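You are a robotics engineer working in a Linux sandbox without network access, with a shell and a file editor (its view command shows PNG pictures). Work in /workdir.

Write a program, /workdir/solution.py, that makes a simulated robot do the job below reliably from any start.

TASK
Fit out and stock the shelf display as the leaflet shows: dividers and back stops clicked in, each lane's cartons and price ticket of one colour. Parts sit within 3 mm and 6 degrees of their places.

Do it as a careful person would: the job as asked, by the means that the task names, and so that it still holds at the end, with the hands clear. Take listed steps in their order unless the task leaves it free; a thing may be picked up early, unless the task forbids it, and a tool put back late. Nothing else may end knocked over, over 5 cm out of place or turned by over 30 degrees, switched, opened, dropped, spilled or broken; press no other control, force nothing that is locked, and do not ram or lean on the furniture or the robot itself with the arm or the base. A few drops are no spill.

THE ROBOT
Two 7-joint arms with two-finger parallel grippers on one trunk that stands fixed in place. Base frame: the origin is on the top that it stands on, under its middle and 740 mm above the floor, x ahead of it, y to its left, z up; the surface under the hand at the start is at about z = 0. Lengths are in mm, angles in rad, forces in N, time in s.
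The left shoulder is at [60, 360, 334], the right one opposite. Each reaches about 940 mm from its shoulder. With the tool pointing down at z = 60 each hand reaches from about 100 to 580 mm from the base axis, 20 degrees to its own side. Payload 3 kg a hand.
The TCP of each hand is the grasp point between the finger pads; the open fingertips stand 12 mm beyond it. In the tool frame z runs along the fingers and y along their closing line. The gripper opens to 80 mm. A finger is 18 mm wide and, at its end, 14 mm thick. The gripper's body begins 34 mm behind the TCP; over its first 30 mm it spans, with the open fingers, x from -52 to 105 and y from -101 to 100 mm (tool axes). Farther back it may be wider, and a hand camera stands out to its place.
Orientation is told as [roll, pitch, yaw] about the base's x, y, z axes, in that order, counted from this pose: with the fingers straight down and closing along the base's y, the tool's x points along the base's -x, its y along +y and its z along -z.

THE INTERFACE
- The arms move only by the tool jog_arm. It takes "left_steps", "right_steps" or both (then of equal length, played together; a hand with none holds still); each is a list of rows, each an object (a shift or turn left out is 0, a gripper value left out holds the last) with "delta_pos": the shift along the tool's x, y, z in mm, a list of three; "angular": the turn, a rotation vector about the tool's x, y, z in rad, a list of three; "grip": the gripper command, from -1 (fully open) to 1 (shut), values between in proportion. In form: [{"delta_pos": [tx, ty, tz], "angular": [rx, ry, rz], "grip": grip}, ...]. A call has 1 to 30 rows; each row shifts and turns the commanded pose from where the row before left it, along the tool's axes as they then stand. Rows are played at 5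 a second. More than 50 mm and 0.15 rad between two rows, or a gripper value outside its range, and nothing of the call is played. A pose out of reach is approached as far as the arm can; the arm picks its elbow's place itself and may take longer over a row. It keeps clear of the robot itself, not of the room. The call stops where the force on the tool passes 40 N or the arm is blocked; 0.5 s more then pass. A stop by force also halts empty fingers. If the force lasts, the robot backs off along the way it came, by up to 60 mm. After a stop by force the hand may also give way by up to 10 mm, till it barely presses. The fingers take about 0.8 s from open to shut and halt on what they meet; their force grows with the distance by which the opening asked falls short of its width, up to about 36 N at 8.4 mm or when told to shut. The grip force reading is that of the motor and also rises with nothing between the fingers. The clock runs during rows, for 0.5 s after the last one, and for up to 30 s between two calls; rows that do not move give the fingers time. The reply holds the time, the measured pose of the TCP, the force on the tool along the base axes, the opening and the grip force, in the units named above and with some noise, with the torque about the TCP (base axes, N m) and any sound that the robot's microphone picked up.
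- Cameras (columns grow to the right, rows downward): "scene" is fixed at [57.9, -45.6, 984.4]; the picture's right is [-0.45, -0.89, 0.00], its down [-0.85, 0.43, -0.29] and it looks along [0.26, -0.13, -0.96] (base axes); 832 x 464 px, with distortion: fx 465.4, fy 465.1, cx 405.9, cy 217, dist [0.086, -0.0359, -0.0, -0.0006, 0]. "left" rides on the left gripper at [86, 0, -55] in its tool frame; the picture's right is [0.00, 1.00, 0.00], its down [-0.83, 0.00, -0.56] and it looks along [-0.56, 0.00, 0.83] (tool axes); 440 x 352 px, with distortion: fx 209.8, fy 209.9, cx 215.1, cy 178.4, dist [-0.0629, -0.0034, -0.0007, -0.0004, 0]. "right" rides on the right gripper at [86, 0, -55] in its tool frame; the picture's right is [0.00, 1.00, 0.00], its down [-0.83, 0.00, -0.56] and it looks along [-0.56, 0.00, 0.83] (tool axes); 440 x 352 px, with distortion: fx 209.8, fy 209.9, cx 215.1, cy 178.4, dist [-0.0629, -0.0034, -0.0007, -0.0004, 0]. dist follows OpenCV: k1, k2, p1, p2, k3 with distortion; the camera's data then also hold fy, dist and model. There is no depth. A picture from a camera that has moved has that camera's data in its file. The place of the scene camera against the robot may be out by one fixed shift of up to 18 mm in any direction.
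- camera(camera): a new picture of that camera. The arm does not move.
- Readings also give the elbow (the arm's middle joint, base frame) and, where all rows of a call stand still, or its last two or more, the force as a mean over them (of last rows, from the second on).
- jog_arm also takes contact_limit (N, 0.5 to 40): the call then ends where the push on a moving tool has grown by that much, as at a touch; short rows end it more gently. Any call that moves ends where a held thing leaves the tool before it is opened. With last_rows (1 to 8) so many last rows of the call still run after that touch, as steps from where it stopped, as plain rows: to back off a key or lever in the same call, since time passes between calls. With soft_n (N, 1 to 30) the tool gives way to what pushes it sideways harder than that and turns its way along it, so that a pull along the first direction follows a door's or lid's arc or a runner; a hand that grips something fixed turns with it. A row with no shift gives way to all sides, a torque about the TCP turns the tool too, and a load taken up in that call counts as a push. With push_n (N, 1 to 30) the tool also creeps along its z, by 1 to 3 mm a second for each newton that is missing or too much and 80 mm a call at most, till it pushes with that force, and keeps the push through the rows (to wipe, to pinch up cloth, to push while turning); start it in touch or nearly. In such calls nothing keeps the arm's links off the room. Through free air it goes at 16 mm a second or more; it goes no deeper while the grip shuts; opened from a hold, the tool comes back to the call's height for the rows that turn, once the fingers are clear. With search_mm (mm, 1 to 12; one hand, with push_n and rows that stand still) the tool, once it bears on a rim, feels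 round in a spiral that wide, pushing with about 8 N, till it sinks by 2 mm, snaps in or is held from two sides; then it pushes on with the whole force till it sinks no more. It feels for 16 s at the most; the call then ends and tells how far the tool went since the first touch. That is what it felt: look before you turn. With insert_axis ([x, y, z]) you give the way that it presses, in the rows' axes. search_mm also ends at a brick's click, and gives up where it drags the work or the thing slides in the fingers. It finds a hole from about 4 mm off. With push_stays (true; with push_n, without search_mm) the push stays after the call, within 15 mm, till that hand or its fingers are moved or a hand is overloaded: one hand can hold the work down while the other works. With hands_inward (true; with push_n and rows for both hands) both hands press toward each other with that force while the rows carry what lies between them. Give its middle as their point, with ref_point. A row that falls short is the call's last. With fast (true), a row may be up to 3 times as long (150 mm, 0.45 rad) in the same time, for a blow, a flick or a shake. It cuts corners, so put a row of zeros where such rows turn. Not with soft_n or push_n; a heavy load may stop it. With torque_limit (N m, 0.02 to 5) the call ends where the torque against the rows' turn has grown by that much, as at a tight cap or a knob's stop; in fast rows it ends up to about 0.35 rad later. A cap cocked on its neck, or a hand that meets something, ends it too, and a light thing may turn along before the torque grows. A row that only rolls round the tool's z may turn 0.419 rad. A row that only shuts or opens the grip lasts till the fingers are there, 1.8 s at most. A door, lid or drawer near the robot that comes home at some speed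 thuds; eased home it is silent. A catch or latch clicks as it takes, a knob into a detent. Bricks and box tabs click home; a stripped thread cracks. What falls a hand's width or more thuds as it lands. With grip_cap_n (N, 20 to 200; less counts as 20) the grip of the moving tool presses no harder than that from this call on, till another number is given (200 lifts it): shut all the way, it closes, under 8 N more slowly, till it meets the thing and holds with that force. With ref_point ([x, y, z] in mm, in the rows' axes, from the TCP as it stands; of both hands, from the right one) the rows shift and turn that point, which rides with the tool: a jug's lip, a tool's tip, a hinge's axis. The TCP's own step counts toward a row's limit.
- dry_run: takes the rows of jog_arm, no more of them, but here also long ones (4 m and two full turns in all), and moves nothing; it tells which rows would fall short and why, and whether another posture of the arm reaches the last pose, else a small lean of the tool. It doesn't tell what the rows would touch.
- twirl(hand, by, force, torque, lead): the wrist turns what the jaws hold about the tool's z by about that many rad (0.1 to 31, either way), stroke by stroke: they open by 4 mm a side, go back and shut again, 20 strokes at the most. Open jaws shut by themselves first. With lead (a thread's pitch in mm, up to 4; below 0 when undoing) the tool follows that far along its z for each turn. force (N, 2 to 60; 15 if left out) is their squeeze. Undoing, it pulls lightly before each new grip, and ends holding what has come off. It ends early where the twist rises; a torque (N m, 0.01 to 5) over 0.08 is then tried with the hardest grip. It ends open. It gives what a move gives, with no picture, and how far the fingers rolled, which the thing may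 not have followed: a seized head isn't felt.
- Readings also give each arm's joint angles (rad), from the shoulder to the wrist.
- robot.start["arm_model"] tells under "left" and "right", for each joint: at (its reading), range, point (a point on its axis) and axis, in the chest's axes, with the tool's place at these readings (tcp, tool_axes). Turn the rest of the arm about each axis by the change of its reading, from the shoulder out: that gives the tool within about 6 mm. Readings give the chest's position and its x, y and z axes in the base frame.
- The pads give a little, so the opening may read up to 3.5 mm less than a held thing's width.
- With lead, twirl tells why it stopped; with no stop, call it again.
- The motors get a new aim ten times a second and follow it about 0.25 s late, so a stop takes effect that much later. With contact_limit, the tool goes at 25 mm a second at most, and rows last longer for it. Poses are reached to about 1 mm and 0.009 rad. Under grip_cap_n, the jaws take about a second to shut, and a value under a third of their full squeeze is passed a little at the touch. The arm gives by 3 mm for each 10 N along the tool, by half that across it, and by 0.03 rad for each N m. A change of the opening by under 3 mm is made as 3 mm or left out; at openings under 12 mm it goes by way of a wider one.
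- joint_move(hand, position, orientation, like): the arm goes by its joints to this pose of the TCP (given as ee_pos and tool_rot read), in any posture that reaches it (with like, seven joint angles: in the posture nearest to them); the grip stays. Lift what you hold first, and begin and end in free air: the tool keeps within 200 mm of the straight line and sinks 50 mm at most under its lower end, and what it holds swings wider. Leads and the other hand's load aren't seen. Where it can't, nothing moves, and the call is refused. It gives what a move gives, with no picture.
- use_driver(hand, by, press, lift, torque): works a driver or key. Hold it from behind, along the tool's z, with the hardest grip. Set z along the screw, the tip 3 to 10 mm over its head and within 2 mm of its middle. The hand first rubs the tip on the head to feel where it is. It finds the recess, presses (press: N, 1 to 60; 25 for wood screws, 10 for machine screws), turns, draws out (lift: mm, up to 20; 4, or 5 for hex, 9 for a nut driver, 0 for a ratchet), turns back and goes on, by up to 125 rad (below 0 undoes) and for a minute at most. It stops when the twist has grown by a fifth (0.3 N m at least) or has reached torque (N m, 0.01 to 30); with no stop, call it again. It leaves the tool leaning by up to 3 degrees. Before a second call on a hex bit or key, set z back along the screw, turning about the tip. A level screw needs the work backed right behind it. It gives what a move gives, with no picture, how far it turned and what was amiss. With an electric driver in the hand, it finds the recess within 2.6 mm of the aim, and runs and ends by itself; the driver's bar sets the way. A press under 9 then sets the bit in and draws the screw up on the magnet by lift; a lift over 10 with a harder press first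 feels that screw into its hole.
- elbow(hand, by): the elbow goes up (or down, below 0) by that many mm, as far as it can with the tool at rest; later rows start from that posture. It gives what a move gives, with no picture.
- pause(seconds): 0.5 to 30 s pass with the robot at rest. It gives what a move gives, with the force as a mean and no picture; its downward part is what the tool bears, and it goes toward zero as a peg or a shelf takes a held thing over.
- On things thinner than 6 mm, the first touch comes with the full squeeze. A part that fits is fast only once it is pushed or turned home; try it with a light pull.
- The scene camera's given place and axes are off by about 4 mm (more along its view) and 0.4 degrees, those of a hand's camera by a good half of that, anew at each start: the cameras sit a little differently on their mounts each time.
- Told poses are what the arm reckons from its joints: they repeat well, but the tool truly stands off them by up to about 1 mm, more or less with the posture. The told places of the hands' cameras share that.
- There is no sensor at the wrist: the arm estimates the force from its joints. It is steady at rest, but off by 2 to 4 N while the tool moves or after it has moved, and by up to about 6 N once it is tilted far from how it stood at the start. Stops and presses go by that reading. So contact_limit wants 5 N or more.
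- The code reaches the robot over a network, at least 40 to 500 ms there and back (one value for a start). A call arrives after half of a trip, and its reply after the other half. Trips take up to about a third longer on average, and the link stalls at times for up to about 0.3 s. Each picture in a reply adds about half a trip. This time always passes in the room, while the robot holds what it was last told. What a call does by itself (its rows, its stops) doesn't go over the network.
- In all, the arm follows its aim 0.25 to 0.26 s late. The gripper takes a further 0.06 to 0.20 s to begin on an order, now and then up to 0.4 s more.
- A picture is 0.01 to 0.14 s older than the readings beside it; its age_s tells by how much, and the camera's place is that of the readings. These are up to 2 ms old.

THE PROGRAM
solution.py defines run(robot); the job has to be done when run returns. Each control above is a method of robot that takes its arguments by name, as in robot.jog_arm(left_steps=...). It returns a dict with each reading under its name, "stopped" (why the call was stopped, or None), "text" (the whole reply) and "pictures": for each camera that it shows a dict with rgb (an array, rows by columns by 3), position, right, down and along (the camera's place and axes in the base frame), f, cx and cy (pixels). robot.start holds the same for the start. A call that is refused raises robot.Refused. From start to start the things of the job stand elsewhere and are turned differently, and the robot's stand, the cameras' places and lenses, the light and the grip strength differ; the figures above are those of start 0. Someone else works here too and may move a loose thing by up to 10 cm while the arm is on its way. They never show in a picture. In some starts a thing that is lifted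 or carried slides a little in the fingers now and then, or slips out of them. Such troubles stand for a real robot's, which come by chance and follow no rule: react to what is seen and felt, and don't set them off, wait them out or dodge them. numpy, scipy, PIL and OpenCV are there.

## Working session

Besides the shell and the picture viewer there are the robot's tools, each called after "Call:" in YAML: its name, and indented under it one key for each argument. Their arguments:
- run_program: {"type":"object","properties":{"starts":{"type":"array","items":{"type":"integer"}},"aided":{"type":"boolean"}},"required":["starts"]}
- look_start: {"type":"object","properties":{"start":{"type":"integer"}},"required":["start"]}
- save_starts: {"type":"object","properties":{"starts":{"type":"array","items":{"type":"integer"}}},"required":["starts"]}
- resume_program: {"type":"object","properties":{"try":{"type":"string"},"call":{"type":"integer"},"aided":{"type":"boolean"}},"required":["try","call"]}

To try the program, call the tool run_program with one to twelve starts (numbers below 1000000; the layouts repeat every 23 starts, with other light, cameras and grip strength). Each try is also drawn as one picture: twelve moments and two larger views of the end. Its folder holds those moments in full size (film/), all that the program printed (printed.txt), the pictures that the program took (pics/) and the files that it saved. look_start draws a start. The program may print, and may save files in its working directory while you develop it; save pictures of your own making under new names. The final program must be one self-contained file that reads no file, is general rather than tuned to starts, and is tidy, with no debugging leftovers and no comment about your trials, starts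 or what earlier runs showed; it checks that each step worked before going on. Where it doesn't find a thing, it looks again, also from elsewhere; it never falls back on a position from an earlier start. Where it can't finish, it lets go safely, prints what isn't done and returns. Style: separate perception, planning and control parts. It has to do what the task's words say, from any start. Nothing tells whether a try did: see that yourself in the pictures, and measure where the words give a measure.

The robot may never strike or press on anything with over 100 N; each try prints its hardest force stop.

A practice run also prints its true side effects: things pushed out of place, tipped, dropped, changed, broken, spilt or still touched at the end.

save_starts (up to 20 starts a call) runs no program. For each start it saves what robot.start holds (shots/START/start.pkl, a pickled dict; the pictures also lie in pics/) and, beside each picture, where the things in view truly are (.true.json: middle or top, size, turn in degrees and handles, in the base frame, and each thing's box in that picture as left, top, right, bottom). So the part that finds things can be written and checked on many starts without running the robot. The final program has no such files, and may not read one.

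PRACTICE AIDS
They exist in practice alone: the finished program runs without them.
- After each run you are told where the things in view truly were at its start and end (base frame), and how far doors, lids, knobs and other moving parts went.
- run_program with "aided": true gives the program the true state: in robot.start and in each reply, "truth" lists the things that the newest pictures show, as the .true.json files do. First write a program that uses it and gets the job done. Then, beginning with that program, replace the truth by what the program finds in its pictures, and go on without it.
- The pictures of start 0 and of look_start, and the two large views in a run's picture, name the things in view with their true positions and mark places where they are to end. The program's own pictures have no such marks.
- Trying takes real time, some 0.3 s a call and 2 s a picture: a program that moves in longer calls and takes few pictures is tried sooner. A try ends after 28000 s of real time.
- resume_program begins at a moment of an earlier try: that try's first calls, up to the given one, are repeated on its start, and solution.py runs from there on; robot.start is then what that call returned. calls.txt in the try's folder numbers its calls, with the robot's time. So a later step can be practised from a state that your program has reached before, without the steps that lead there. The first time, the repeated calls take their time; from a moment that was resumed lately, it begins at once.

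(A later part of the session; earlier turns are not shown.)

View /tmp/v.png

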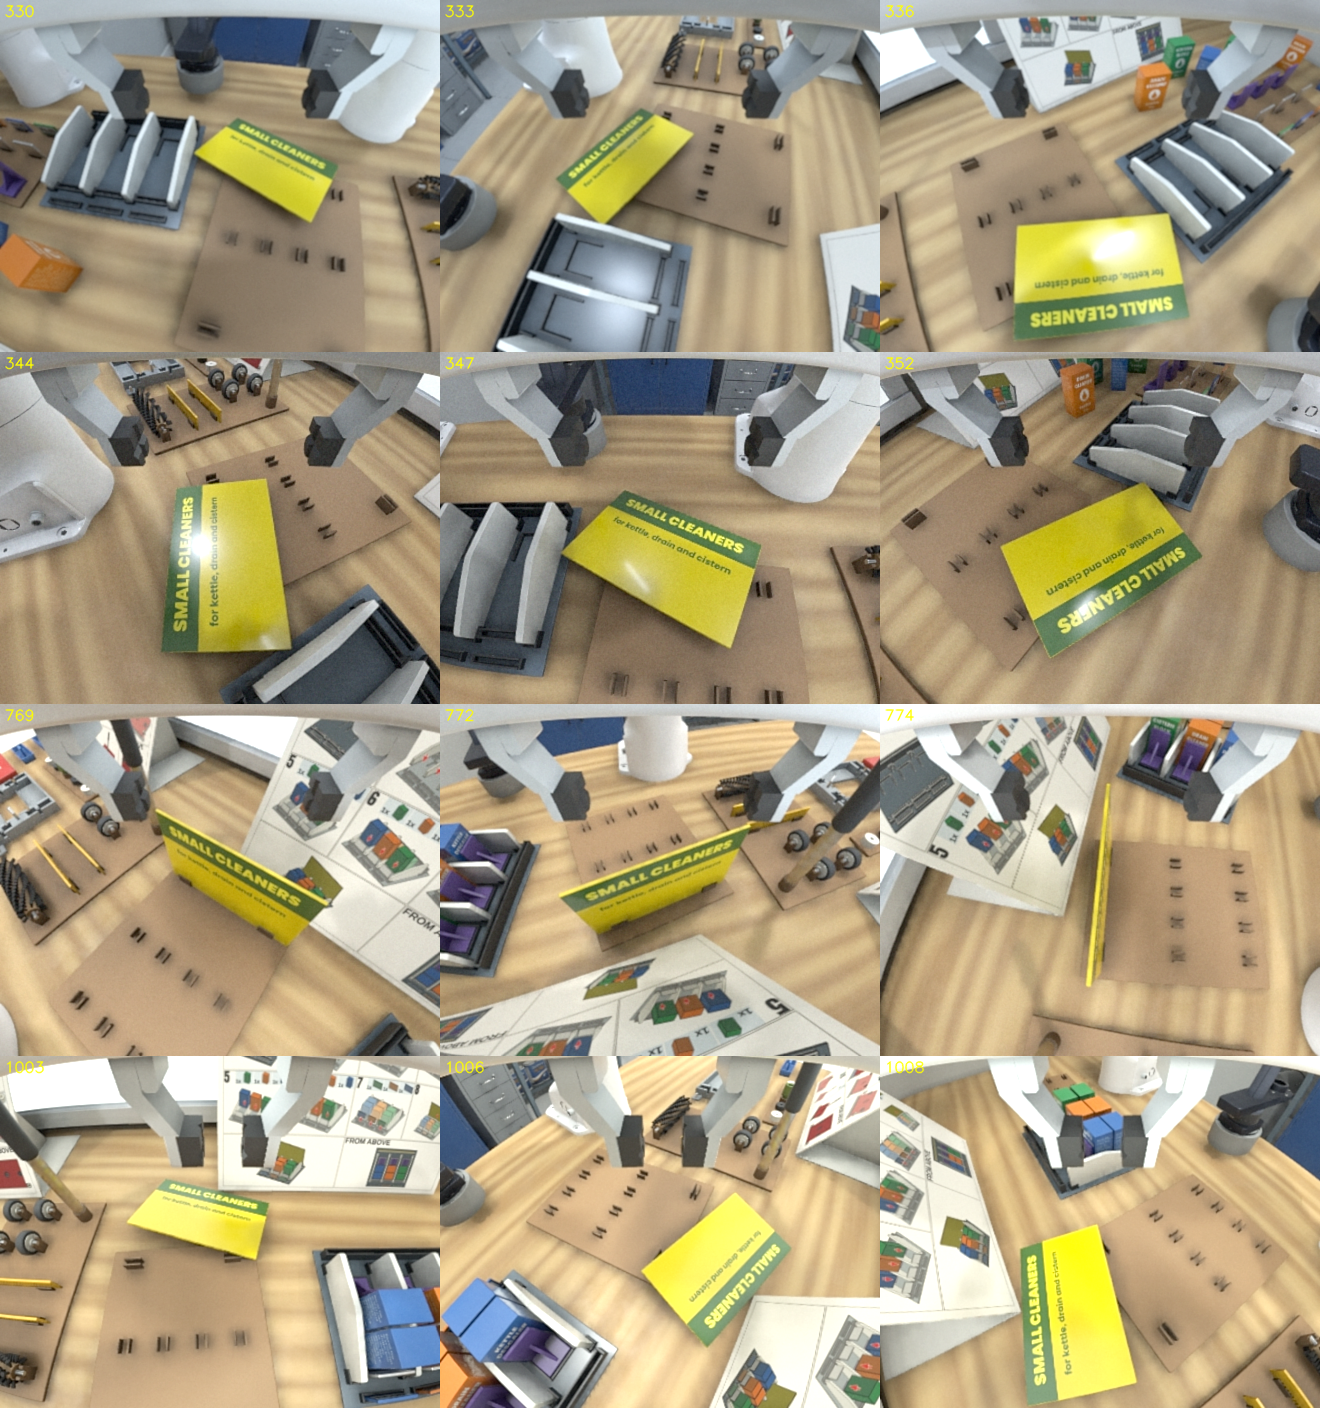

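Call:
run_program:
  starts: [12,35,58,41,4,7]
  aided: true

```text
start 12: the program ran to its end; ended at 373 s after 191 calls; force stops 0; side effects: none; picture: runs/041_start12/film.png
truly, at the start (base frame, mm): display base middle [368.0, -45.0, 14.0], turned 78.0 degrees; front fence middle [263.0, -227.0, 27.0], turned -90.0 degrees; price ticket middle [215.0, -302.0, 23.0], turned -90.0 degrees; descaler carton middle [149.0, -443.0, 40.0], turned -49.0 degrees; descaler carton middle [574.0, -279.0, 40.0], turned -77.0 degrees; front fence middle [263.0, -302.0, 27.0], turned -90.0 degrees; price ticket middle [215.0, -377.0, 23.0], turned -90.0 degrees; drain cleaner carton middle [152.0, -82.0, 40.0], turned 5.0 degrees; drain cleaner carton middle [380.0, -461.0, 40.0], turned 39.0 degrees; front fence middle [263.0, -377.0, 27.0], turned -90.0 degrees; price ticket middle [215.0, -227.0, 23.0], turned -90.0 degrees; cistern block carton middle [409.0, -370.0, 40.0], turned 101.0 degrees; cistern block carton middle [464.0, -219.0, 40.0], turned -36.0 degrees; display header middle [453.0, 219.0, 71.0], turned -100.0 degrees; lane divider middle [312.0, 314.0, 33.0], turned -100.0 degrees; lane divider middle [304.0, 269.0, 33.0], turned -100.0 degrees
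truly, at the end (base frame, mm): display base middle [368.0, -45.0, 14.0], turned 78.0 degrees; front fence middle [263.0, -227.0, 27.0], turned -90.0 degrees; price ticket middle [215.0, -302.0, 23.0], turned -90.0 degrees; descaler carton middle [149.0, -443.0, 40.0], turned -49.0 degrees; descaler carton middle [575.0, -282.0, 40.0], turned -73.0 degrees; front fence middle [263.0, -302.0, 27.0], turned -90.0 degrees; price ticket middle [215.0, -377.0, 23.0], turned -90.0 degrees; drain cleaner carton middle [151.0, -80.0, 40.0], turned 6.0 degrees; drain cleaner carton middle [380.0, -461.0, 40.0], turned 39.0 degrees; front fence middle [263.0, -377.0, 27.0], turned -90.0 degrees; price ticket middle [215.0, -227.0, 23.0], turned -90.0 degrees; cistern block carton middle [404.0, -364.0, 40.0], turned 131.0 degrees; cistern block carton middle [461.0, -222.0, 40.0], turned 24.0 degrees; display header middle [453.0, 219.0, 71.0], turned -100.0 degrees; lane divider middle [296.0, 223.0, 33.0], turned -100.0 degrees; lane divider middle [288.0, 178.0, 33.0], turned -100.0 degrees
X 27 -45 56 7 0 the right arm is too cramped to get down with the blue carton
X 27 -45 56 7 0 g67f0(-6,-1,40 y26 t0) Sg33f19(-6,-0,40 y0 t0) Lg33f18(-5,-1,54 y0 t0) Og67f0(-5,-0,40 y0 t0)
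X 30 -50 57 8 0 g67f0(-8,1,40 y-29 t0) Sg33f19(-9,0,40 y0 t0) Lg33f19(-9,0,54 y0 t0) Og68f0(-9,-0,40 y0 t0)
none 30 -60
X 30 -30 56 8 0 g68f0(-8,-0,40 y-31 t0) Sg33f18(-15,1,40 y-1 t0) Lg33f18(-15,0,54 y-1 t0) Og68f0(-15,0,40 y-1 t0)
X 30 -15 56 8 0 g68f0(-8,-1,40 y-30 t0) Sg33f20(-11,-1,40 y-0 t0) Lg33f20(-11,-1,54 y-0 t0) Og68f0(-11,-1,40 y-0 t0)
X 30 -45 56 8 0 g68f0(-9,-1,40 y-30 t0) Sg33f18(-16,-0,40 y0 t0) Lg33f18(-13,0,40 y0 t0) Og68f0(-13,-1,40 y0 t0)
X 27 -45 56 7 0 g68f0(-7,1,40 y28 t0) Sg33f18(-6,-0,40 y-0 t0) Lg33f18(-6,0,54 y-0 t0) Og67f0(-6,0,40 y-0 t0)
none 30 -50
none 30 -60
X 30 -30 56 8 0 g67f0(-6,0,40 y-31 t0) Sg33f18(-12,0,40 y0 t0) Lg33f18(-13,-0,54 y0 t0) Og68f0(-13,-0,40 y0 t0)
real 486 cpu 86 sim 373 calls 189 setbacks 1 open 0 mem 268

start 35: the program ran to its end; ended at 366 s after 210 calls; force stops 0; side effects: none; picture: runs/041_start35/film.png
truly, at the start (base frame, mm): display base middle [368.0, -45.0, 14.0], turned 78.0 degrees; front fence middle [263.0, -227.0, 27.0], turned -90.0 degrees; price ticket middle [215.0, -302.0, 23.0], turned -90.0 degrees; descaler carton middle [574.0, -279.0, 40.0], turned -77.0 degrees; front fence middle [263.0, -302.0, 27.0], turned -90.0 degrees; price ticket middle [215.0, -377.0, 23.0], turned -90.0 degrees; drain cleaner carton middle [152.0, -82.0, 40.0], turned 5.0 degrees; drain cleaner carton middle [380.0, -461.0, 40.0], turned 39.0 degrees; front fence middle [263.0, -377.0, 27.0], turned -90.0 degrees; price ticket middle [215.0, -227.0, 23.0], turned -90.0 degrees; cistern block carton middle [409.0, -370.0, 40.0], turned 101.0 degrees; cistern block carton middle [464.0, -219.0, 40.0], turned -36.0 degrees; display header middle [453.0, 219.0, 71.0], turned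 -100.0 degrees; lane divider middle [312.0, 314.0, 33.0], turned -100.0 degrees; lane divider middle [304.0, 269.0, 33.0], turned -100.0 degrees; lane divider middle [296.0, 223.0, 33.0], turned -100.0 degrees
truly, at the end (base frame, mm): display base middle [368.0, -45.0, 14.0], turned 78.0 degrees; front fence middle [263.0, -227.0, 27.0], turned -90.0 degrees; price ticket middle [215.0, -302.0, 23.0], turned -90.0 degrees; descaler carton middle [149.0, -443.0, 40.0], turned -49.0 degrees; descaler carton middle [574.0, -290.0, 40.0], turned -77.0 degrees; front fence middle [263.0, -302.0, 27.0], turned -90.0 degrees; price ticket middle [215.0, -377.0, 23.0], turned -90.0 degrees; drain cleaner carton middle [158.0, -80.0, 40.0], turned 2.0 degrees; drain cleaner carton middle [380.0, -461.0, 40.0], turned 39.0 degrees; front fence middle [263.0, -377.0, 27.0], turned -90.0 degrees; price ticket middle [215.0, -227.0, 23.0], turned -90.0 degrees; cistern block carton middle [409.0, -366.0, 40.0], turned 102.0 degrees; cistern block carton middle [462.0, -212.0, 40.0], turned -36.0 degrees; display header middle [453.0, 219.0, 71.0], turned -100.0 degrees; lane divider middle [312.0, 314.0, 33.0], turned -100.0 degrees; lane divider middle [304.0, 269.0, 33.0], turned -100.0 degrees
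X 30 -50 57 8 0 the right arm is too cramped to get down with the blue carton
X 30 -45 56 8 0 g68f0(-9,-1,40 y29 t0) Sg34f17(-13,-0,40 y0 t0) Lg34f17(-13,0,54 y0 t0) Og69f0(-13,0,40 y0 t0)
X 27 -45 56 7 0 g69f0(-7,1,40 y-27 t0) Sg34f18(-7,0,40 y-0 t0) Lg34f18(-7,-0,54 y-0 t0) Og66f0(-7,0,40 y-0 t0)
none 30 -50
X 30 -60 57 8 0 g68f0(-7,-1,40 y-30 t0) Sg34f18(-8,1,40 y1 t0) Lg34f17(-8,1,54 y1 t0) Og69f0(-8,0,40 y1 t0)
X 30 -30 56 8 0 g69f0(-9,-1,40 y30 t0) Sg34f17(-17,-0,40 y-0 t0) Lg34f17(-17,1,53 y-0 t0) Og68f0(-17,1,40 y-0 t0)
X 30 -15 56 8 0 g70f0(-8,1,40 y-29 t0) Sg34f18(-15,0,40 y-0 t0) Lg34f18(-15,-0,54 y-0 t0) Og69f0(-15,0,40 y-0 t0)
X 30 -45 56 8 0 g68f0(-8,1,40 y31 t0) Sg34f18(-14,-0,40 y0 t0) Lg34f18(-15,0,54 y0 t0) Og69f0(-14,0,40 y0 t0)
none 27 -45
X 30 -50 57 8 0 g69f0(-8,-1,40 y30 t0) Sg34f17(-11,-0,40 y0 t0) Lg34f18(-11,0,54 y0 t0) Og68f0(-11,0,40 y0 t0)
X 30 -60 57 8 0 g68f0(-8,1,40 y-30 t0) Sg34f17(-7,-0,40 y-0 t0) Lg34f17(-8,-1,54 y-0 t0) Og69f0(-8,0,40 y-0 t0)
real 497 cpu 93 sim 366 calls 208 setbacks 1 open 0 mem 269

start 58: the program ran to its end; ended at 345 s after 194 calls; force stops 0; side effects: none; picture: runs/041_start58/film.png
truly, at the start (base frame, mm): display base middle [368.0, -45.0, 14.0], turned 78.0 degrees; front fence middle [263.0, -227.0, 27.0], turned -90.0 degrees; price ticket middle [215.0, -302.0, 23.0], turned -90.0 degrees; descaler carton middle [574.0, -279.0, 40.0], turned -77.0 degrees; front fence middle [263.0, -302.0, 27.0], turned -90.0 degrees; price ticket middle [215.0, -377.0, 23.0], turned -90.0 degrees; drain cleaner carton middle [152.0, -82.0, 40.0], turned 5.0 degrees; drain cleaner carton middle [380.0, -461.0, 40.0], turned 39.0 degrees; front fence middle [263.0, -377.0, 27.0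], turned -90.0 degrees; price ticket middle [215.0, -227.0, 23.0], turned -90.0 degrees; cistern block carton middle [409.0, -370.0, 40.0], turned 101.0 degrees; cistern block carton middle [464.0, -219.0, 40.0], turned -36.0 degrees; display header middle [453.0, 219.0, 71.0], turned -100.0 degrees; lane divider middle [312.0, 314.0, 33.0], turned -100.0 degrees; lane divider middle [304.0, 269.0, 33.0], turned -100.0 degrees; lane divider middle [296.0, 223.0, 33.0], turned -100.0 degrees
truly, at the end (base frame, mm): display base middle [368.0, -45.0, 14.0], turned 78.0 degrees; front fence middle [263.0, -227.0, 27.0], turned -90.0 degrees; price ticket middle [215.0, -302.0, 23.0], turned -90.0 degrees; descaler carton middle [149.0, -443.0, 40.0], turned -49.0 degrees; descaler carton middle [573.0, -290.0, 40.0], turned -76.0 degrees; front fence middle [263.0, -302.0, 27.0], turned -90.0 degrees; price ticket middle [215.0, -377.0, 23.0], turned -90.0 degrees; drain cleaner carton middle [157.0, -80.0, 40.0], turned 4.0 degrees; drain cleaner carton middle [380.0, -461.0, 40.0], turned 39.0 degrees; front fence middle [263.0, -377.0, 27.0], turned -90.0 degrees; price ticket middle [215.0, -227.0, 23.0], turned -90.0 degrees; cistern block carton middle [407.0, -372.0, 40.0], turned 44.0 degrees; cistern block carton middle [464.0, -222.0, 40.0], turned -35.0 degrees; display header middle [453.0, 219.0, 71.0], turned -100.0 degrees; lane divider middle [312.0, 314.0, 33.0], turned -100.0 degrees; lane divider middle [304.0, 269.0, 33.0], turned -100.0 degrees
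X 30 -60 57 8 0 the right arm is too cramped to get down with the blue carton
X 30 -15 56 8 0 g68f0(-9,-1,40 y30 t0) Sg34f17(-15,-1,40 y1 t0) Lg34f18(-15,-0,53 y1 t0) Og68f0(-15,-0,40 y1 t0)
X 30 -45 56 8 0 g68f0(-8,0,40 y-29 t0) Sg34f17(-11,-0,40 y-0 t0) Lg34f18(-11,0,54 y-0 t0) Og68f0(-11,-0,40 y-0 t0)
none 27 -45
X 30 -50 57 8 0 g68f0(-7,0,40 y29 t0) Sg33f18(-6,0,40 y-0 t0) Lg33f17(-6,-0,54 y-1 t0) Og68f0(-6,-0,40 y-0 t0)
X 30 -60 57 8 0 g68f0(-8,1,40 y30 t0) Sg33f18(-5,0,40 y-0 t0) Lg33f18(-4,0,53 y-0 t0) Og68f0(-4,1,40 y-0 t0)
X 30 -30 56 8 0 g68f0(-8,-1,40 y-30 t0) Sg34f17(-13,-0,40 y1 t0) Lg33f17(-14,-0,54 y1 t0) Og68f0(-13,0,40 y1 t0)
X 30 -15 56 8 0 g68f0(-8,-1,40 y30 t0) Sg34f18(-10,-1,40 y-1 t0) Lg34f18(-10,-0,54 y-1 t0) Og68f0(-10,0,40 y-1 t0)
none 30 -45
X 27 -45 56 7 0 g68f0(-6,-0,40 y27 t0) Sg33f17(-4,0,40 y-0 t0) Lg33f18(-4,0,54 y-0 t0) Og67f0(-5,-0,40 y-0 t0)
X 30 -50 57 8 0 g67f0(-8,0,40 y-30 t0) Sg33f17(-9,0,40 y-0 t0) Lg33f17(-10,0,54 y1 t0) Og68f0(-9,-1,40 y1 t0)
real 487 cpu 91 sim 345 calls 192 setbacks 1 open 0 mem 269

start 41: the program ran to its end; ended at 351 s after 137 calls; force stops 0; side effects: none; picture: runs/041_start41/film.png
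truly, at the start (base frame, mm): display base middle [242.0, -75.0, 14.0], turned 90.0 degrees; front fence middle [254.0, -245.0, 27.0], turned -95.0 degrees; price ticket middle [200.0, -316.0, 23.0], turned -95.0 degrees; descaler carton middle [227.0, -540.0, 40.0], turned -77.0 degrees; descaler carton middle [402.0, -241.0, 40.0], turned -63.0 degrees; front fence middle [248.0, -320.0, 27.0], turned -95.0 degrees; price ticket middle [194.0, -390.0, 23.0], turned -95.0 degrees; drain cleaner carton middle [418.0, -104.0, 40.0], turned -109.0 degrees; drain cleaner carton middle [333.0, -523.0, 40.0], turned 14.0 degrees; front fence middle [242.0, -394.0, 27.0], turned -95.0 degrees; price ticket middle [206.0, -241.0, 23.0], turned -95.0 degrees; cistern block carton middle [401.0, -344.0, 40.0], turned 20.0 degrees; cistern block carton middle [467.0, -224.0, 40.0], turned -106.0 degrees; display header middle [454.0, 169.0, 71.0], turned -96.0 degrees; lane divider middle [308.0, 255.0, 33.0], turned -96.0 degrees; lane divider middle [303.0, 209.0, 33.0], turned -96.0 degrees
truly, at the end (base frame, mm): display base middle [242.0, -75.0, 14.0], turned 90.0 degrees; front fence middle [254.0, -245.0, 27.0], turned -95.0 degrees; price ticket middle [200.0, -316.0, 23.0], turned -95.0 degrees; descaler carton middle [227.0, -540.0, 40.0], turned -77.0 degrees; descaler carton middle [402.0, -241.0, 40.0], turned -63.0 degrees; front fence middle [248.0, -320.0, 27.0], turned -95.0 degrees; price ticket middle [194.0, -390.0, 23.0], turned -95.0 degrees; drain cleaner carton middle [418.0, -104.0, 40.0], turned -109.0 degrees; drain cleaner carton middle [333.0, -523.0, 40.0], turned 14.0 degrees; front fence middle [242.0, -394.0, 27.0], turned -95.0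 degrees; price ticket middle [206.0, -241.0, 23.0], turned -95.0 degrees; cistern block carton middle [401.0, -344.0, 40.0], turned 20.0 degrees; cistern block carton middle [467.0, -224.0, 40.0], turned -106.0 degrees; display header middle [188.0, -63.0, 25.0], turned 126.0 degrees; lane divider middle [308.0, 255.0, 33.0], turned -96.0 degrees; lane divider middle [303.0, 209.0, 33.0], turned -96.0 degrees
real 583 cpu 142 sim 350 calls 137 setbacks 3 open 0 mem 268

start 4: the program ran to its end; ended at 280 s after 130 calls; force stops 0; side effects: none; picture: runs/041_start4/film.png
truly, at the start (base frame, mm): display base middle [357.0, -345.0, 14.0], turned 13.0 degrees; front fence middle [193.0, -533.0, 27.0], turned -103.0 degrees; price ticket middle [129.0, -595.0, 23.0], turned -103.0 degrees; descaler carton middle [403.0, -752.0, 40.0], turned -125.0 degrees; descaler carton middle [538.0, -618.0, 40.0], turned -121.0 degrees; front fence middle [176.0, -606.0, 27.0], turned -103.0 degrees; price ticket middle [112.0, -668.0, 23.0], turned -103.0 degrees; drain cleaner carton middle [407.0, -516.0, 40.0], turned -83.0 degrees; drain cleaner carton middle [346.0, -673.0, 40.0], turned 77.0 degrees; front fence middle [159.0, -679.0, 27.0], turned -103.0 degrees; price ticket middle [146.0, -522.0, 23.0], turned -103.0 degrees; cistern block carton middle [413.0, -648.0, 40.0], turned -101.0 degrees; cistern block carton middle [495.0, -536.0, 40.0], turned -79.0 degrees; display header middle [446.0, -40.0, 71.0], turned -86.0 degrees; lane divider middle [286.0, 17.0, 33.0], turned -86.0 degrees; lane divider middle [290.0, -29.0, 33.0], turned -86.0 degrees
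truly, at the end (base frame, mm): display base middle [357.0, -345.0, 14.0], turned 13.0 degrees; front fence middle [193.0, -533.0, 27.0], turned -103.0 degrees; price ticket middle [129.0, -595.0, 23.0], turned -103.0 degrees; descaler carton middle [403.0, -752.0, 40.0], turned -125.0 degrees; descaler carton middle [538.0, -618.0, 40.0], turned -121.0 degrees; front fence middle [176.0, -606.0, 27.0], turned -103.0 degrees; price ticket middle [112.0, -668.0, 23.0], turned -103.0 degrees; drain cleaner carton middle [407.0, -516.0, 40.0], turned -83.0 degrees; drain cleaner carton middle [346.0, -673.0, 40.0], turned 77.0 degrees; front fence middle [159.0, -679.0, 27.0], turned -103.0 degrees; price ticket middle [146.0, -522.0, 23.0], turned -103.0 degrees; cistern block carton middle [413.0, -648.0, 40.0], turned -101.0 degrees; cistern block carton middle [495.0, -536.0, 40.0], turned -79.0 degrees; display header middle [338.0, -261.0, 70.0], turned 13.0 degrees; lane divider middle [286.0, 17.0, 33.0], turned -86.0 degrees; lane divider middle [290.0, -29.0, 33.0], turned -86.0 degrees
real 511 cpu 99 sim 279 calls 129 setbacks 2 open 0 mem 268

start 7: the program ran to its end; ended at 154 s after 72 calls; force stops 0; side effects: none; picture: runs/041_start7/film.png
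truly, at the start (base frame, mm): display base middle [305.0, -140.0, 14.0], turned -90.0 degrees; front fence middle [250.0, -332.0, 27.0], turned -89.0 degrees; price ticket middle [204.0, -408.0, 23.0], turned -89.0 degrees; descaler carton middle [446.0, -533.0, 40.0], turned 143.0 degrees; descaler carton middle [506.0, -326.0, 40.0], turned 177.0 degrees; front fence middle [252.0, -407.0, 27.0], turned -89.0 degrees; price ticket middle [206.0, -483.0, 23.0], turned -89.0 degrees; drain cleaner carton middle [139.0, -162.0, 40.0], turned -104.0 degrees; drain cleaner carton middle [459.0, -457.0, 40.0], turned 71.0 degrees; front fence middle [254.0, -482.0, 27.0], turned -89.0 degrees; price ticket middle [202.0, -333.0, 23.0], turned -89.0 degrees; cistern block carton middle [393.0, -348.0, 40.0], turned 99.0 degrees; cistern block carton middle [477.0, -262.0, 40.0], turned 110.0 degrees; display header middle [381.0, 165.0, 71.0], turned -82.0 degrees; lane divider middle [218.0, 213.0, 33.0], turned -82.0 degrees; lane divider middle [224.0, 168.0, 33.0], turned -82.0 degrees
truly, at the end (base frame, mm): display base middle [305.0, -140.0, 14.0], turned -90.0 degrees; front fence middle [250.0, -332.0, 27.0], turned -89.0 degrees; price ticket middle [204.0, -408.0, 23.0], turned -89.0 degrees; descaler carton middle [446.0, -533.0, 40.0], turned 143.0 degrees; descaler carton middle [506.0, -326.0, 40.0], turned 177.0 degrees; front fence middle [252.0, -407.0, 27.0], turned -89.0 degrees; price ticket middle [206.0, -483.0, 23.0], turned -89.0 degrees; drain cleaner carton middle [139.0, -162.0, 40.0], turned -104.0 degrees; drain cleaner carton middle [459.0, -457.0, 40.0], turned 71.0 degrees; front fence middle [254.0, -482.0, 27.0], turned -89.0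 degrees; price ticket middle [202.0, -333.0, 23.0], turned -89.0 degrees; cistern block carton middle [393.0, -348.0, 40.0], turned 99.0 degrees; cistern block carton middle [477.0, -262.0, 40.0], turned 110.0 degrees; display header middle [393.0, -140.0, 70.0], turned -90.0 degrees; lane divider middle [218.0, 213.0, 33.0], turned -82.0 degrees; lane divider middle [224.0, 168.0, 33.0], turned -82.0 degrees
real 402 cpu 116 sim 154 calls 72 setbacks 0 open 0 mem 268
```

```bash
cd /workdir && wc -l src/*.py && ls runs | tail -8 && cat dev/sb.sh && cat dev/tx.sh
```

```text
   213 src/a_geometry.py
   144 src/b_robot.py
   336 src/c_edges.py
   221 src/d_models.py
   295 src/e_finding.py
   205 src/e_workplace.py
   219 src/e_zwatch.py
   161 src/f_motion.py
   269 src/g_grasps.py
   248 src/g_routes.py
   208 src/g_tasks.py
   105 src/h_rig.py
   142 src/i_arms.py
   330 src/k_handler.py
   132 src/l_job.py
  3228 total
040_start58
040_start81
041_start12
041_start35
041_start4
041_start41
041_start58
041_start7
#!/bin/bash
# sb.sh RUN START [maxlines]
grep -E "SETBACK|CHANGED|FIND|DROP|SEARCH|HANDOVER|Not done" /workdir/runs/$(printf %03d $1)_start$2/trace.txt | sed -E 's/^ *([0-9]+) +[0-9.]+ +/\1 /; s/SETBACK (the )?/! /; s/CHANGED/=/; s/PRINT //; s/([0-9])\.[0-9]?([] ])/\1\2/g; s/ +/ /g; s/\[ /[/g; s/ \]/]/g; s/ -> .*HANDOVER.*/ HO/; s/ on the base.//' | sed "s, | true, T,; s, dyaw,,; s, tilt,,; s,; the commanded.*,," | grep -v "Not done" | awk '/slipped/ && d {d=0; next} {d=/DROP/; print}' | awk '{k=$0; sub(/^[0-9]+ /,"",k); if (k==p) n++; else {if(n) printf " x%d",n+1; n=0; printf "\n%s",$0}; p=k} END{print ""}' | head -${3:-40}
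#!/bin/bash
# tx.sh RUN START FROM TO [grep -v pattern]
awk -v a=$3 -v b=$4 '{ if ($1+0>0) n=$1+0; if (n>=a && n<=b) print }' /workdir/runs/$(printf %03d $1)_start$2/trace.txt | grep -v "${5:-zzzz}" | sed -E 's/ +/ /g; s/\[ /[/g; s/ \]/]/g; s/\. / /g; s/array//g' | cut -c1-${W:-170}
```

```bash
cd /workdir && wc -l runs/041_start41/trace.txt && cut -c1-230 runs/041_start41/trace.txt | tail -120
```

```text
66 runs/041_start41/trace.txt
  23   41.4 SURVEYED ('blue', 'orange', 'green') 20 [242.3 -73.    0.   89.7   0. ]
  23   41.4 CARRY header [454.3 170.4   8.  -96.3   0. ] -> [156.3 -72.5   7.   89.7   0. ] seat  cost 1.8
      take left c0.4 w4 o18.0 tip[  0.   0. 106.] lean0 n2 h140 q[ 0.3 -0.3  0.1  2.5  0.   0.9 -1.3]
      leave left c1.4 w4 o18.0 tip[  0.   0. 106.] lean0 n2 h140 q[ 1.3 -0.3  0.1  2.5  0.   0.9 -3.4]
  29   83.7   locate5 header [454.3 170.4] [ 0.5  0.   0.   0.   0.  -0.1] m0.83 n82 t1.0 v1 | true [-0.3 -1.   0.5] dyaw 0 tilt 0/0
  29   83.7   locate5 header [454.3 170.4] [ 0.5  0.   0.   0.   0.  -0.1] m0.83 n82 t1.0 v1 | true [-0.3 -1.   0.5] dyaw 0 tilt 0/0
  31   90.8   locate3 header [454.3 170. ] [0.  0.3 0.  0.  0.  0. ] m0.71 n79 t1.0 v1 | true [-0.6 -0.9  0.5] dyaw 0 tilt 0/0
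  31   90.8   locate3 header [454.3 170. ] [0.  0.2 0.  0.  0.  0. ] m0.77 n161 t1.0 v2 | true [-0.5 -0.9  0.5] dyaw 0 tilt 0/0
  36   98.7   shut 4.0 28.4 [-0.4 -1.3  2.2] 
  43  112.9   held [ 0.1  0.2  0.1  0.  -0.1 -0.1] [0.76, 0.67, 0.51, 0.75] | true [ 0.6  0.6 -0.1] dyaw 0 tilt 0/0
  43  112.9   base [-0.6 -0.  -0.2  0.   0.  -0.3] m0.71 n915
  45  120.6   held [0.  0.  0.1 0.  0.  0. ] [0.77, 0.69, 0.46, 0.74] | true [-0.1  1.  -0.1] dyaw 0 tilt 0/0
  45  120.6   base [-0.4  0.4 -0.1  0.   0.   0.1] m0.73 n843
  48  125.3    ins [-0.1  0.4 22.6] [ 1.5 -0.6  0.1]   
  49  127.7    ins [-1.1 -0.1 16.3] [0.7 0.  0.4]  row 7 (left hand): touch 
  50  130.7    ins [-1.7 -0.  14.2] [ 1.4 -2.8  7. ] {'push_n': 8}  
  51  131.8    ins [-0.2  0.2 13.2] [ 0.8 -2.3  6.5]   
  52  134.7    ins [ 0.4 -0.4  9.6] [ 0.  -2.8  5.2] {'push_n': 10}  
  53  135.8    ins [ 0.4 -0.2  9.6] [-0.6 -1.   7.4]   
  54  139.0    ins [-15.9   0.4   8.4] [0.2 2.9 6. ] {'push_n': 8.0}  
  55  142.1    ins [-0.9 -0.1  3.3] [-0.2 -3.9  2.1] {'push_n': 8.0}  
  55  142.1 SETBACK the header did not go home
  57  148.0   RELEAVE [454.3 170.4   8.  -96.3   0. ] left c0.4 w4 o18.0 tip[  0.  -0. 106.] lean0 n2 h140 q[ 0.3 -0.3  0.1  2.5  0.   0.9 -1.3]
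  61  154.5   held [-0.  -0.  -0.1 -0.   0.1  0.1] [0.71, 0.61, 0.55, 0.73] | true [-0.5  1.1  0.7] dyaw -0 tilt 2/0
  61  154.5   rack [ 1.  -0.  -0.5  0.   0.   0.1] m0.83 n652
  63  162.3   held [-0.1  0.  -0.2  0.   0.2 -0. ] [0.59, 0.46, 0.43, 0.63] | true [0.4 1.1 0.7] dyaw 0 tilt 2/1
  63  162.3   rack [ 0.3  0.1 -0.6  0.   0.   0. ] m0.72 n512
  66  166.9    ins [0.6 0.1 8.8] [ 0.7 -0.5  2.5]   
  67  169.2    ins [-0.6  0.4  2.2] [ 0.2 -1.1  1.2]  row 7 (left hand): touch 
  68  172.1    ins [-0.7  0.5  1.6] [-0.3  4.   9.3] {'push_n': 8}  
  69  173.2    ins [-0.4  0.1  1.6] [0.4 2.9 6.8]   
  70  176.2    ins [-0.3  0.6  1. ] [0.3 3.  8.2] {'push_n': 10}  
  71  177.4    ins [0.1 0.2 1.1] [-0.2  4.1  8.6]   
  75  182.0   review header [454.3 169.5] [-0.   0.2  0.   0.   0.   0.1] m0.75 n76 t1.0 v1 | true [-0.5  0.5  0.5] dyaw 0 tilt 0/0
  85  204.1   UPDATE 3 [454. 170.   7.]
  85  204.1   base [-0.4  0.1 -0.4  0.   0.   0. ] m0.65 n1274
  85  204.1   rack [-0.7 -0.2  0.1  0.   0.  -0. ] m0.75 n2203
  85  204.1   tray [ 0.2  0.7 -0.2  0.   0.  -0.2] m0.48 n199
  85  204.1 CARRY header [454.3 170.6   8.  -96.1   0. ] -> [155.9 -73.7   7.   89.5   0. ] seat  cost 2.4
      take right c0.9 w4 o18.0 tip[  0.   0. 106.] lean15 n2 h140 q[-0.3  1.   1.5  1.8 -1.   1.1 -3.1]
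      leave right c1.2 w4 o18.0 tip[  0.   0. 106.] lean15 n2 h140 q[ 1.3 -0.6  0.   2.7 -0.1  1.3 -0.2]
  92  223.3   locate5 header [454.3 170.6] [-1.4 -0.8  0.   0.   0.   0.2] m0.89 n82 t1.0 v1 | true [ 0.3 -2.1  0.5] dyaw -0 tilt 0/0
  92  223.3   locate5 header [454.3 170.6] [-1.4 -0.8  0.   0.   0.   0.2] m0.89 n82 t1.0 v1 | true [ 0.3 -2.1  0.5] dyaw -0 tilt 0/0
  94  230.4   locate3 header [453.7 172.1] [ 0.4  0.2  0.   0.   0.  -0. ] m0.74 n75 t1.0 v1 | true [ 0.2 -1.7  0.5] dyaw -0 tilt 0/0
  94  230.4   locate3 header [453.7 172.1] [ 0.3  0.1  0.   0.   0.  -0.1] m0.81 n157 t1.0 v2 | true [ 0.2 -1.8  0.5] dyaw -0 tilt 0/0
  99  238.3   shut 4.0 29.7 [2.9 1.9 2.1] 
 106  254.1 SETBACK the right arm was stopped (right hand): the held thing left the tool; the commanded pose is now the measured one
 106  254.1 SETBACK the header slipped out of the fingers
 106  254.1 LOOK AGAIN [247.  39. 250.] ['header']
 116  275.2   UPDATE 3 [247.  39. 250.]
 116  275.2   base [ 0.5 -0.3 -0.   0.   0.   0.1] m0.36 n3358
 116  275.2   rack [ 0.4 -0.2  0.8  0.   0.  -0.1] m0.75 n1564
 116  275.2   tray [-0.1 -0.7 -0.1  0.   0.   0.3] m0.58 n242
 116  275.2   CHANGED header [238.3 -25.4  19.3 126.3  89.1]  | true [ 0.  -0.5  4.7] dyaw -0 tilt 83/89
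 116  275.2 SEARCH []
 129  321.7   UPDATE 3 [188. -62.  20.]
 129  321.7   base [ 0.4  0.4 -0.1  0.   0.   0. ] m0.64 n2148
 129  321.7   rack [-0.3 -1.   0.9  0.   0.   0.2] m0.70 n681
 129  321.7   tray [-0.  -0.6 -0.8  0.   0.  -0. ] m0.65 n799
 129  321.7   review header [237.8 -24.9] [ 0.4  1.5  0.4  5.7 -0.  -0.6] m0.73 n458 t0.8 v3 | true [ 0.4 -0.9  0.1] dyaw -0 tilt 83/83
 129  321.7   CHANGED header [237.2 -24.8  17.8 126.3  83.4]  | true [ 0.4 -0.9  0.1] dyaw -0 tilt 83/83
 129  321.7 LOOK AGAIN [242. -73.   0.] []
 137  349.8   UPDATE 3 [242. -73.   0.]
 137  349.8   base [ 0.3 -0.1 -0.4  0.   0.   0. ] m0.66 n1705
 137  349.8   rack [ 0.3 -0.2  1.   0.   0.   0.1] m0.75 n979
 137  349.8   tray [ 0.1 -0.  -0.6  0.   0.  -0.1] m0.69 n1035
```

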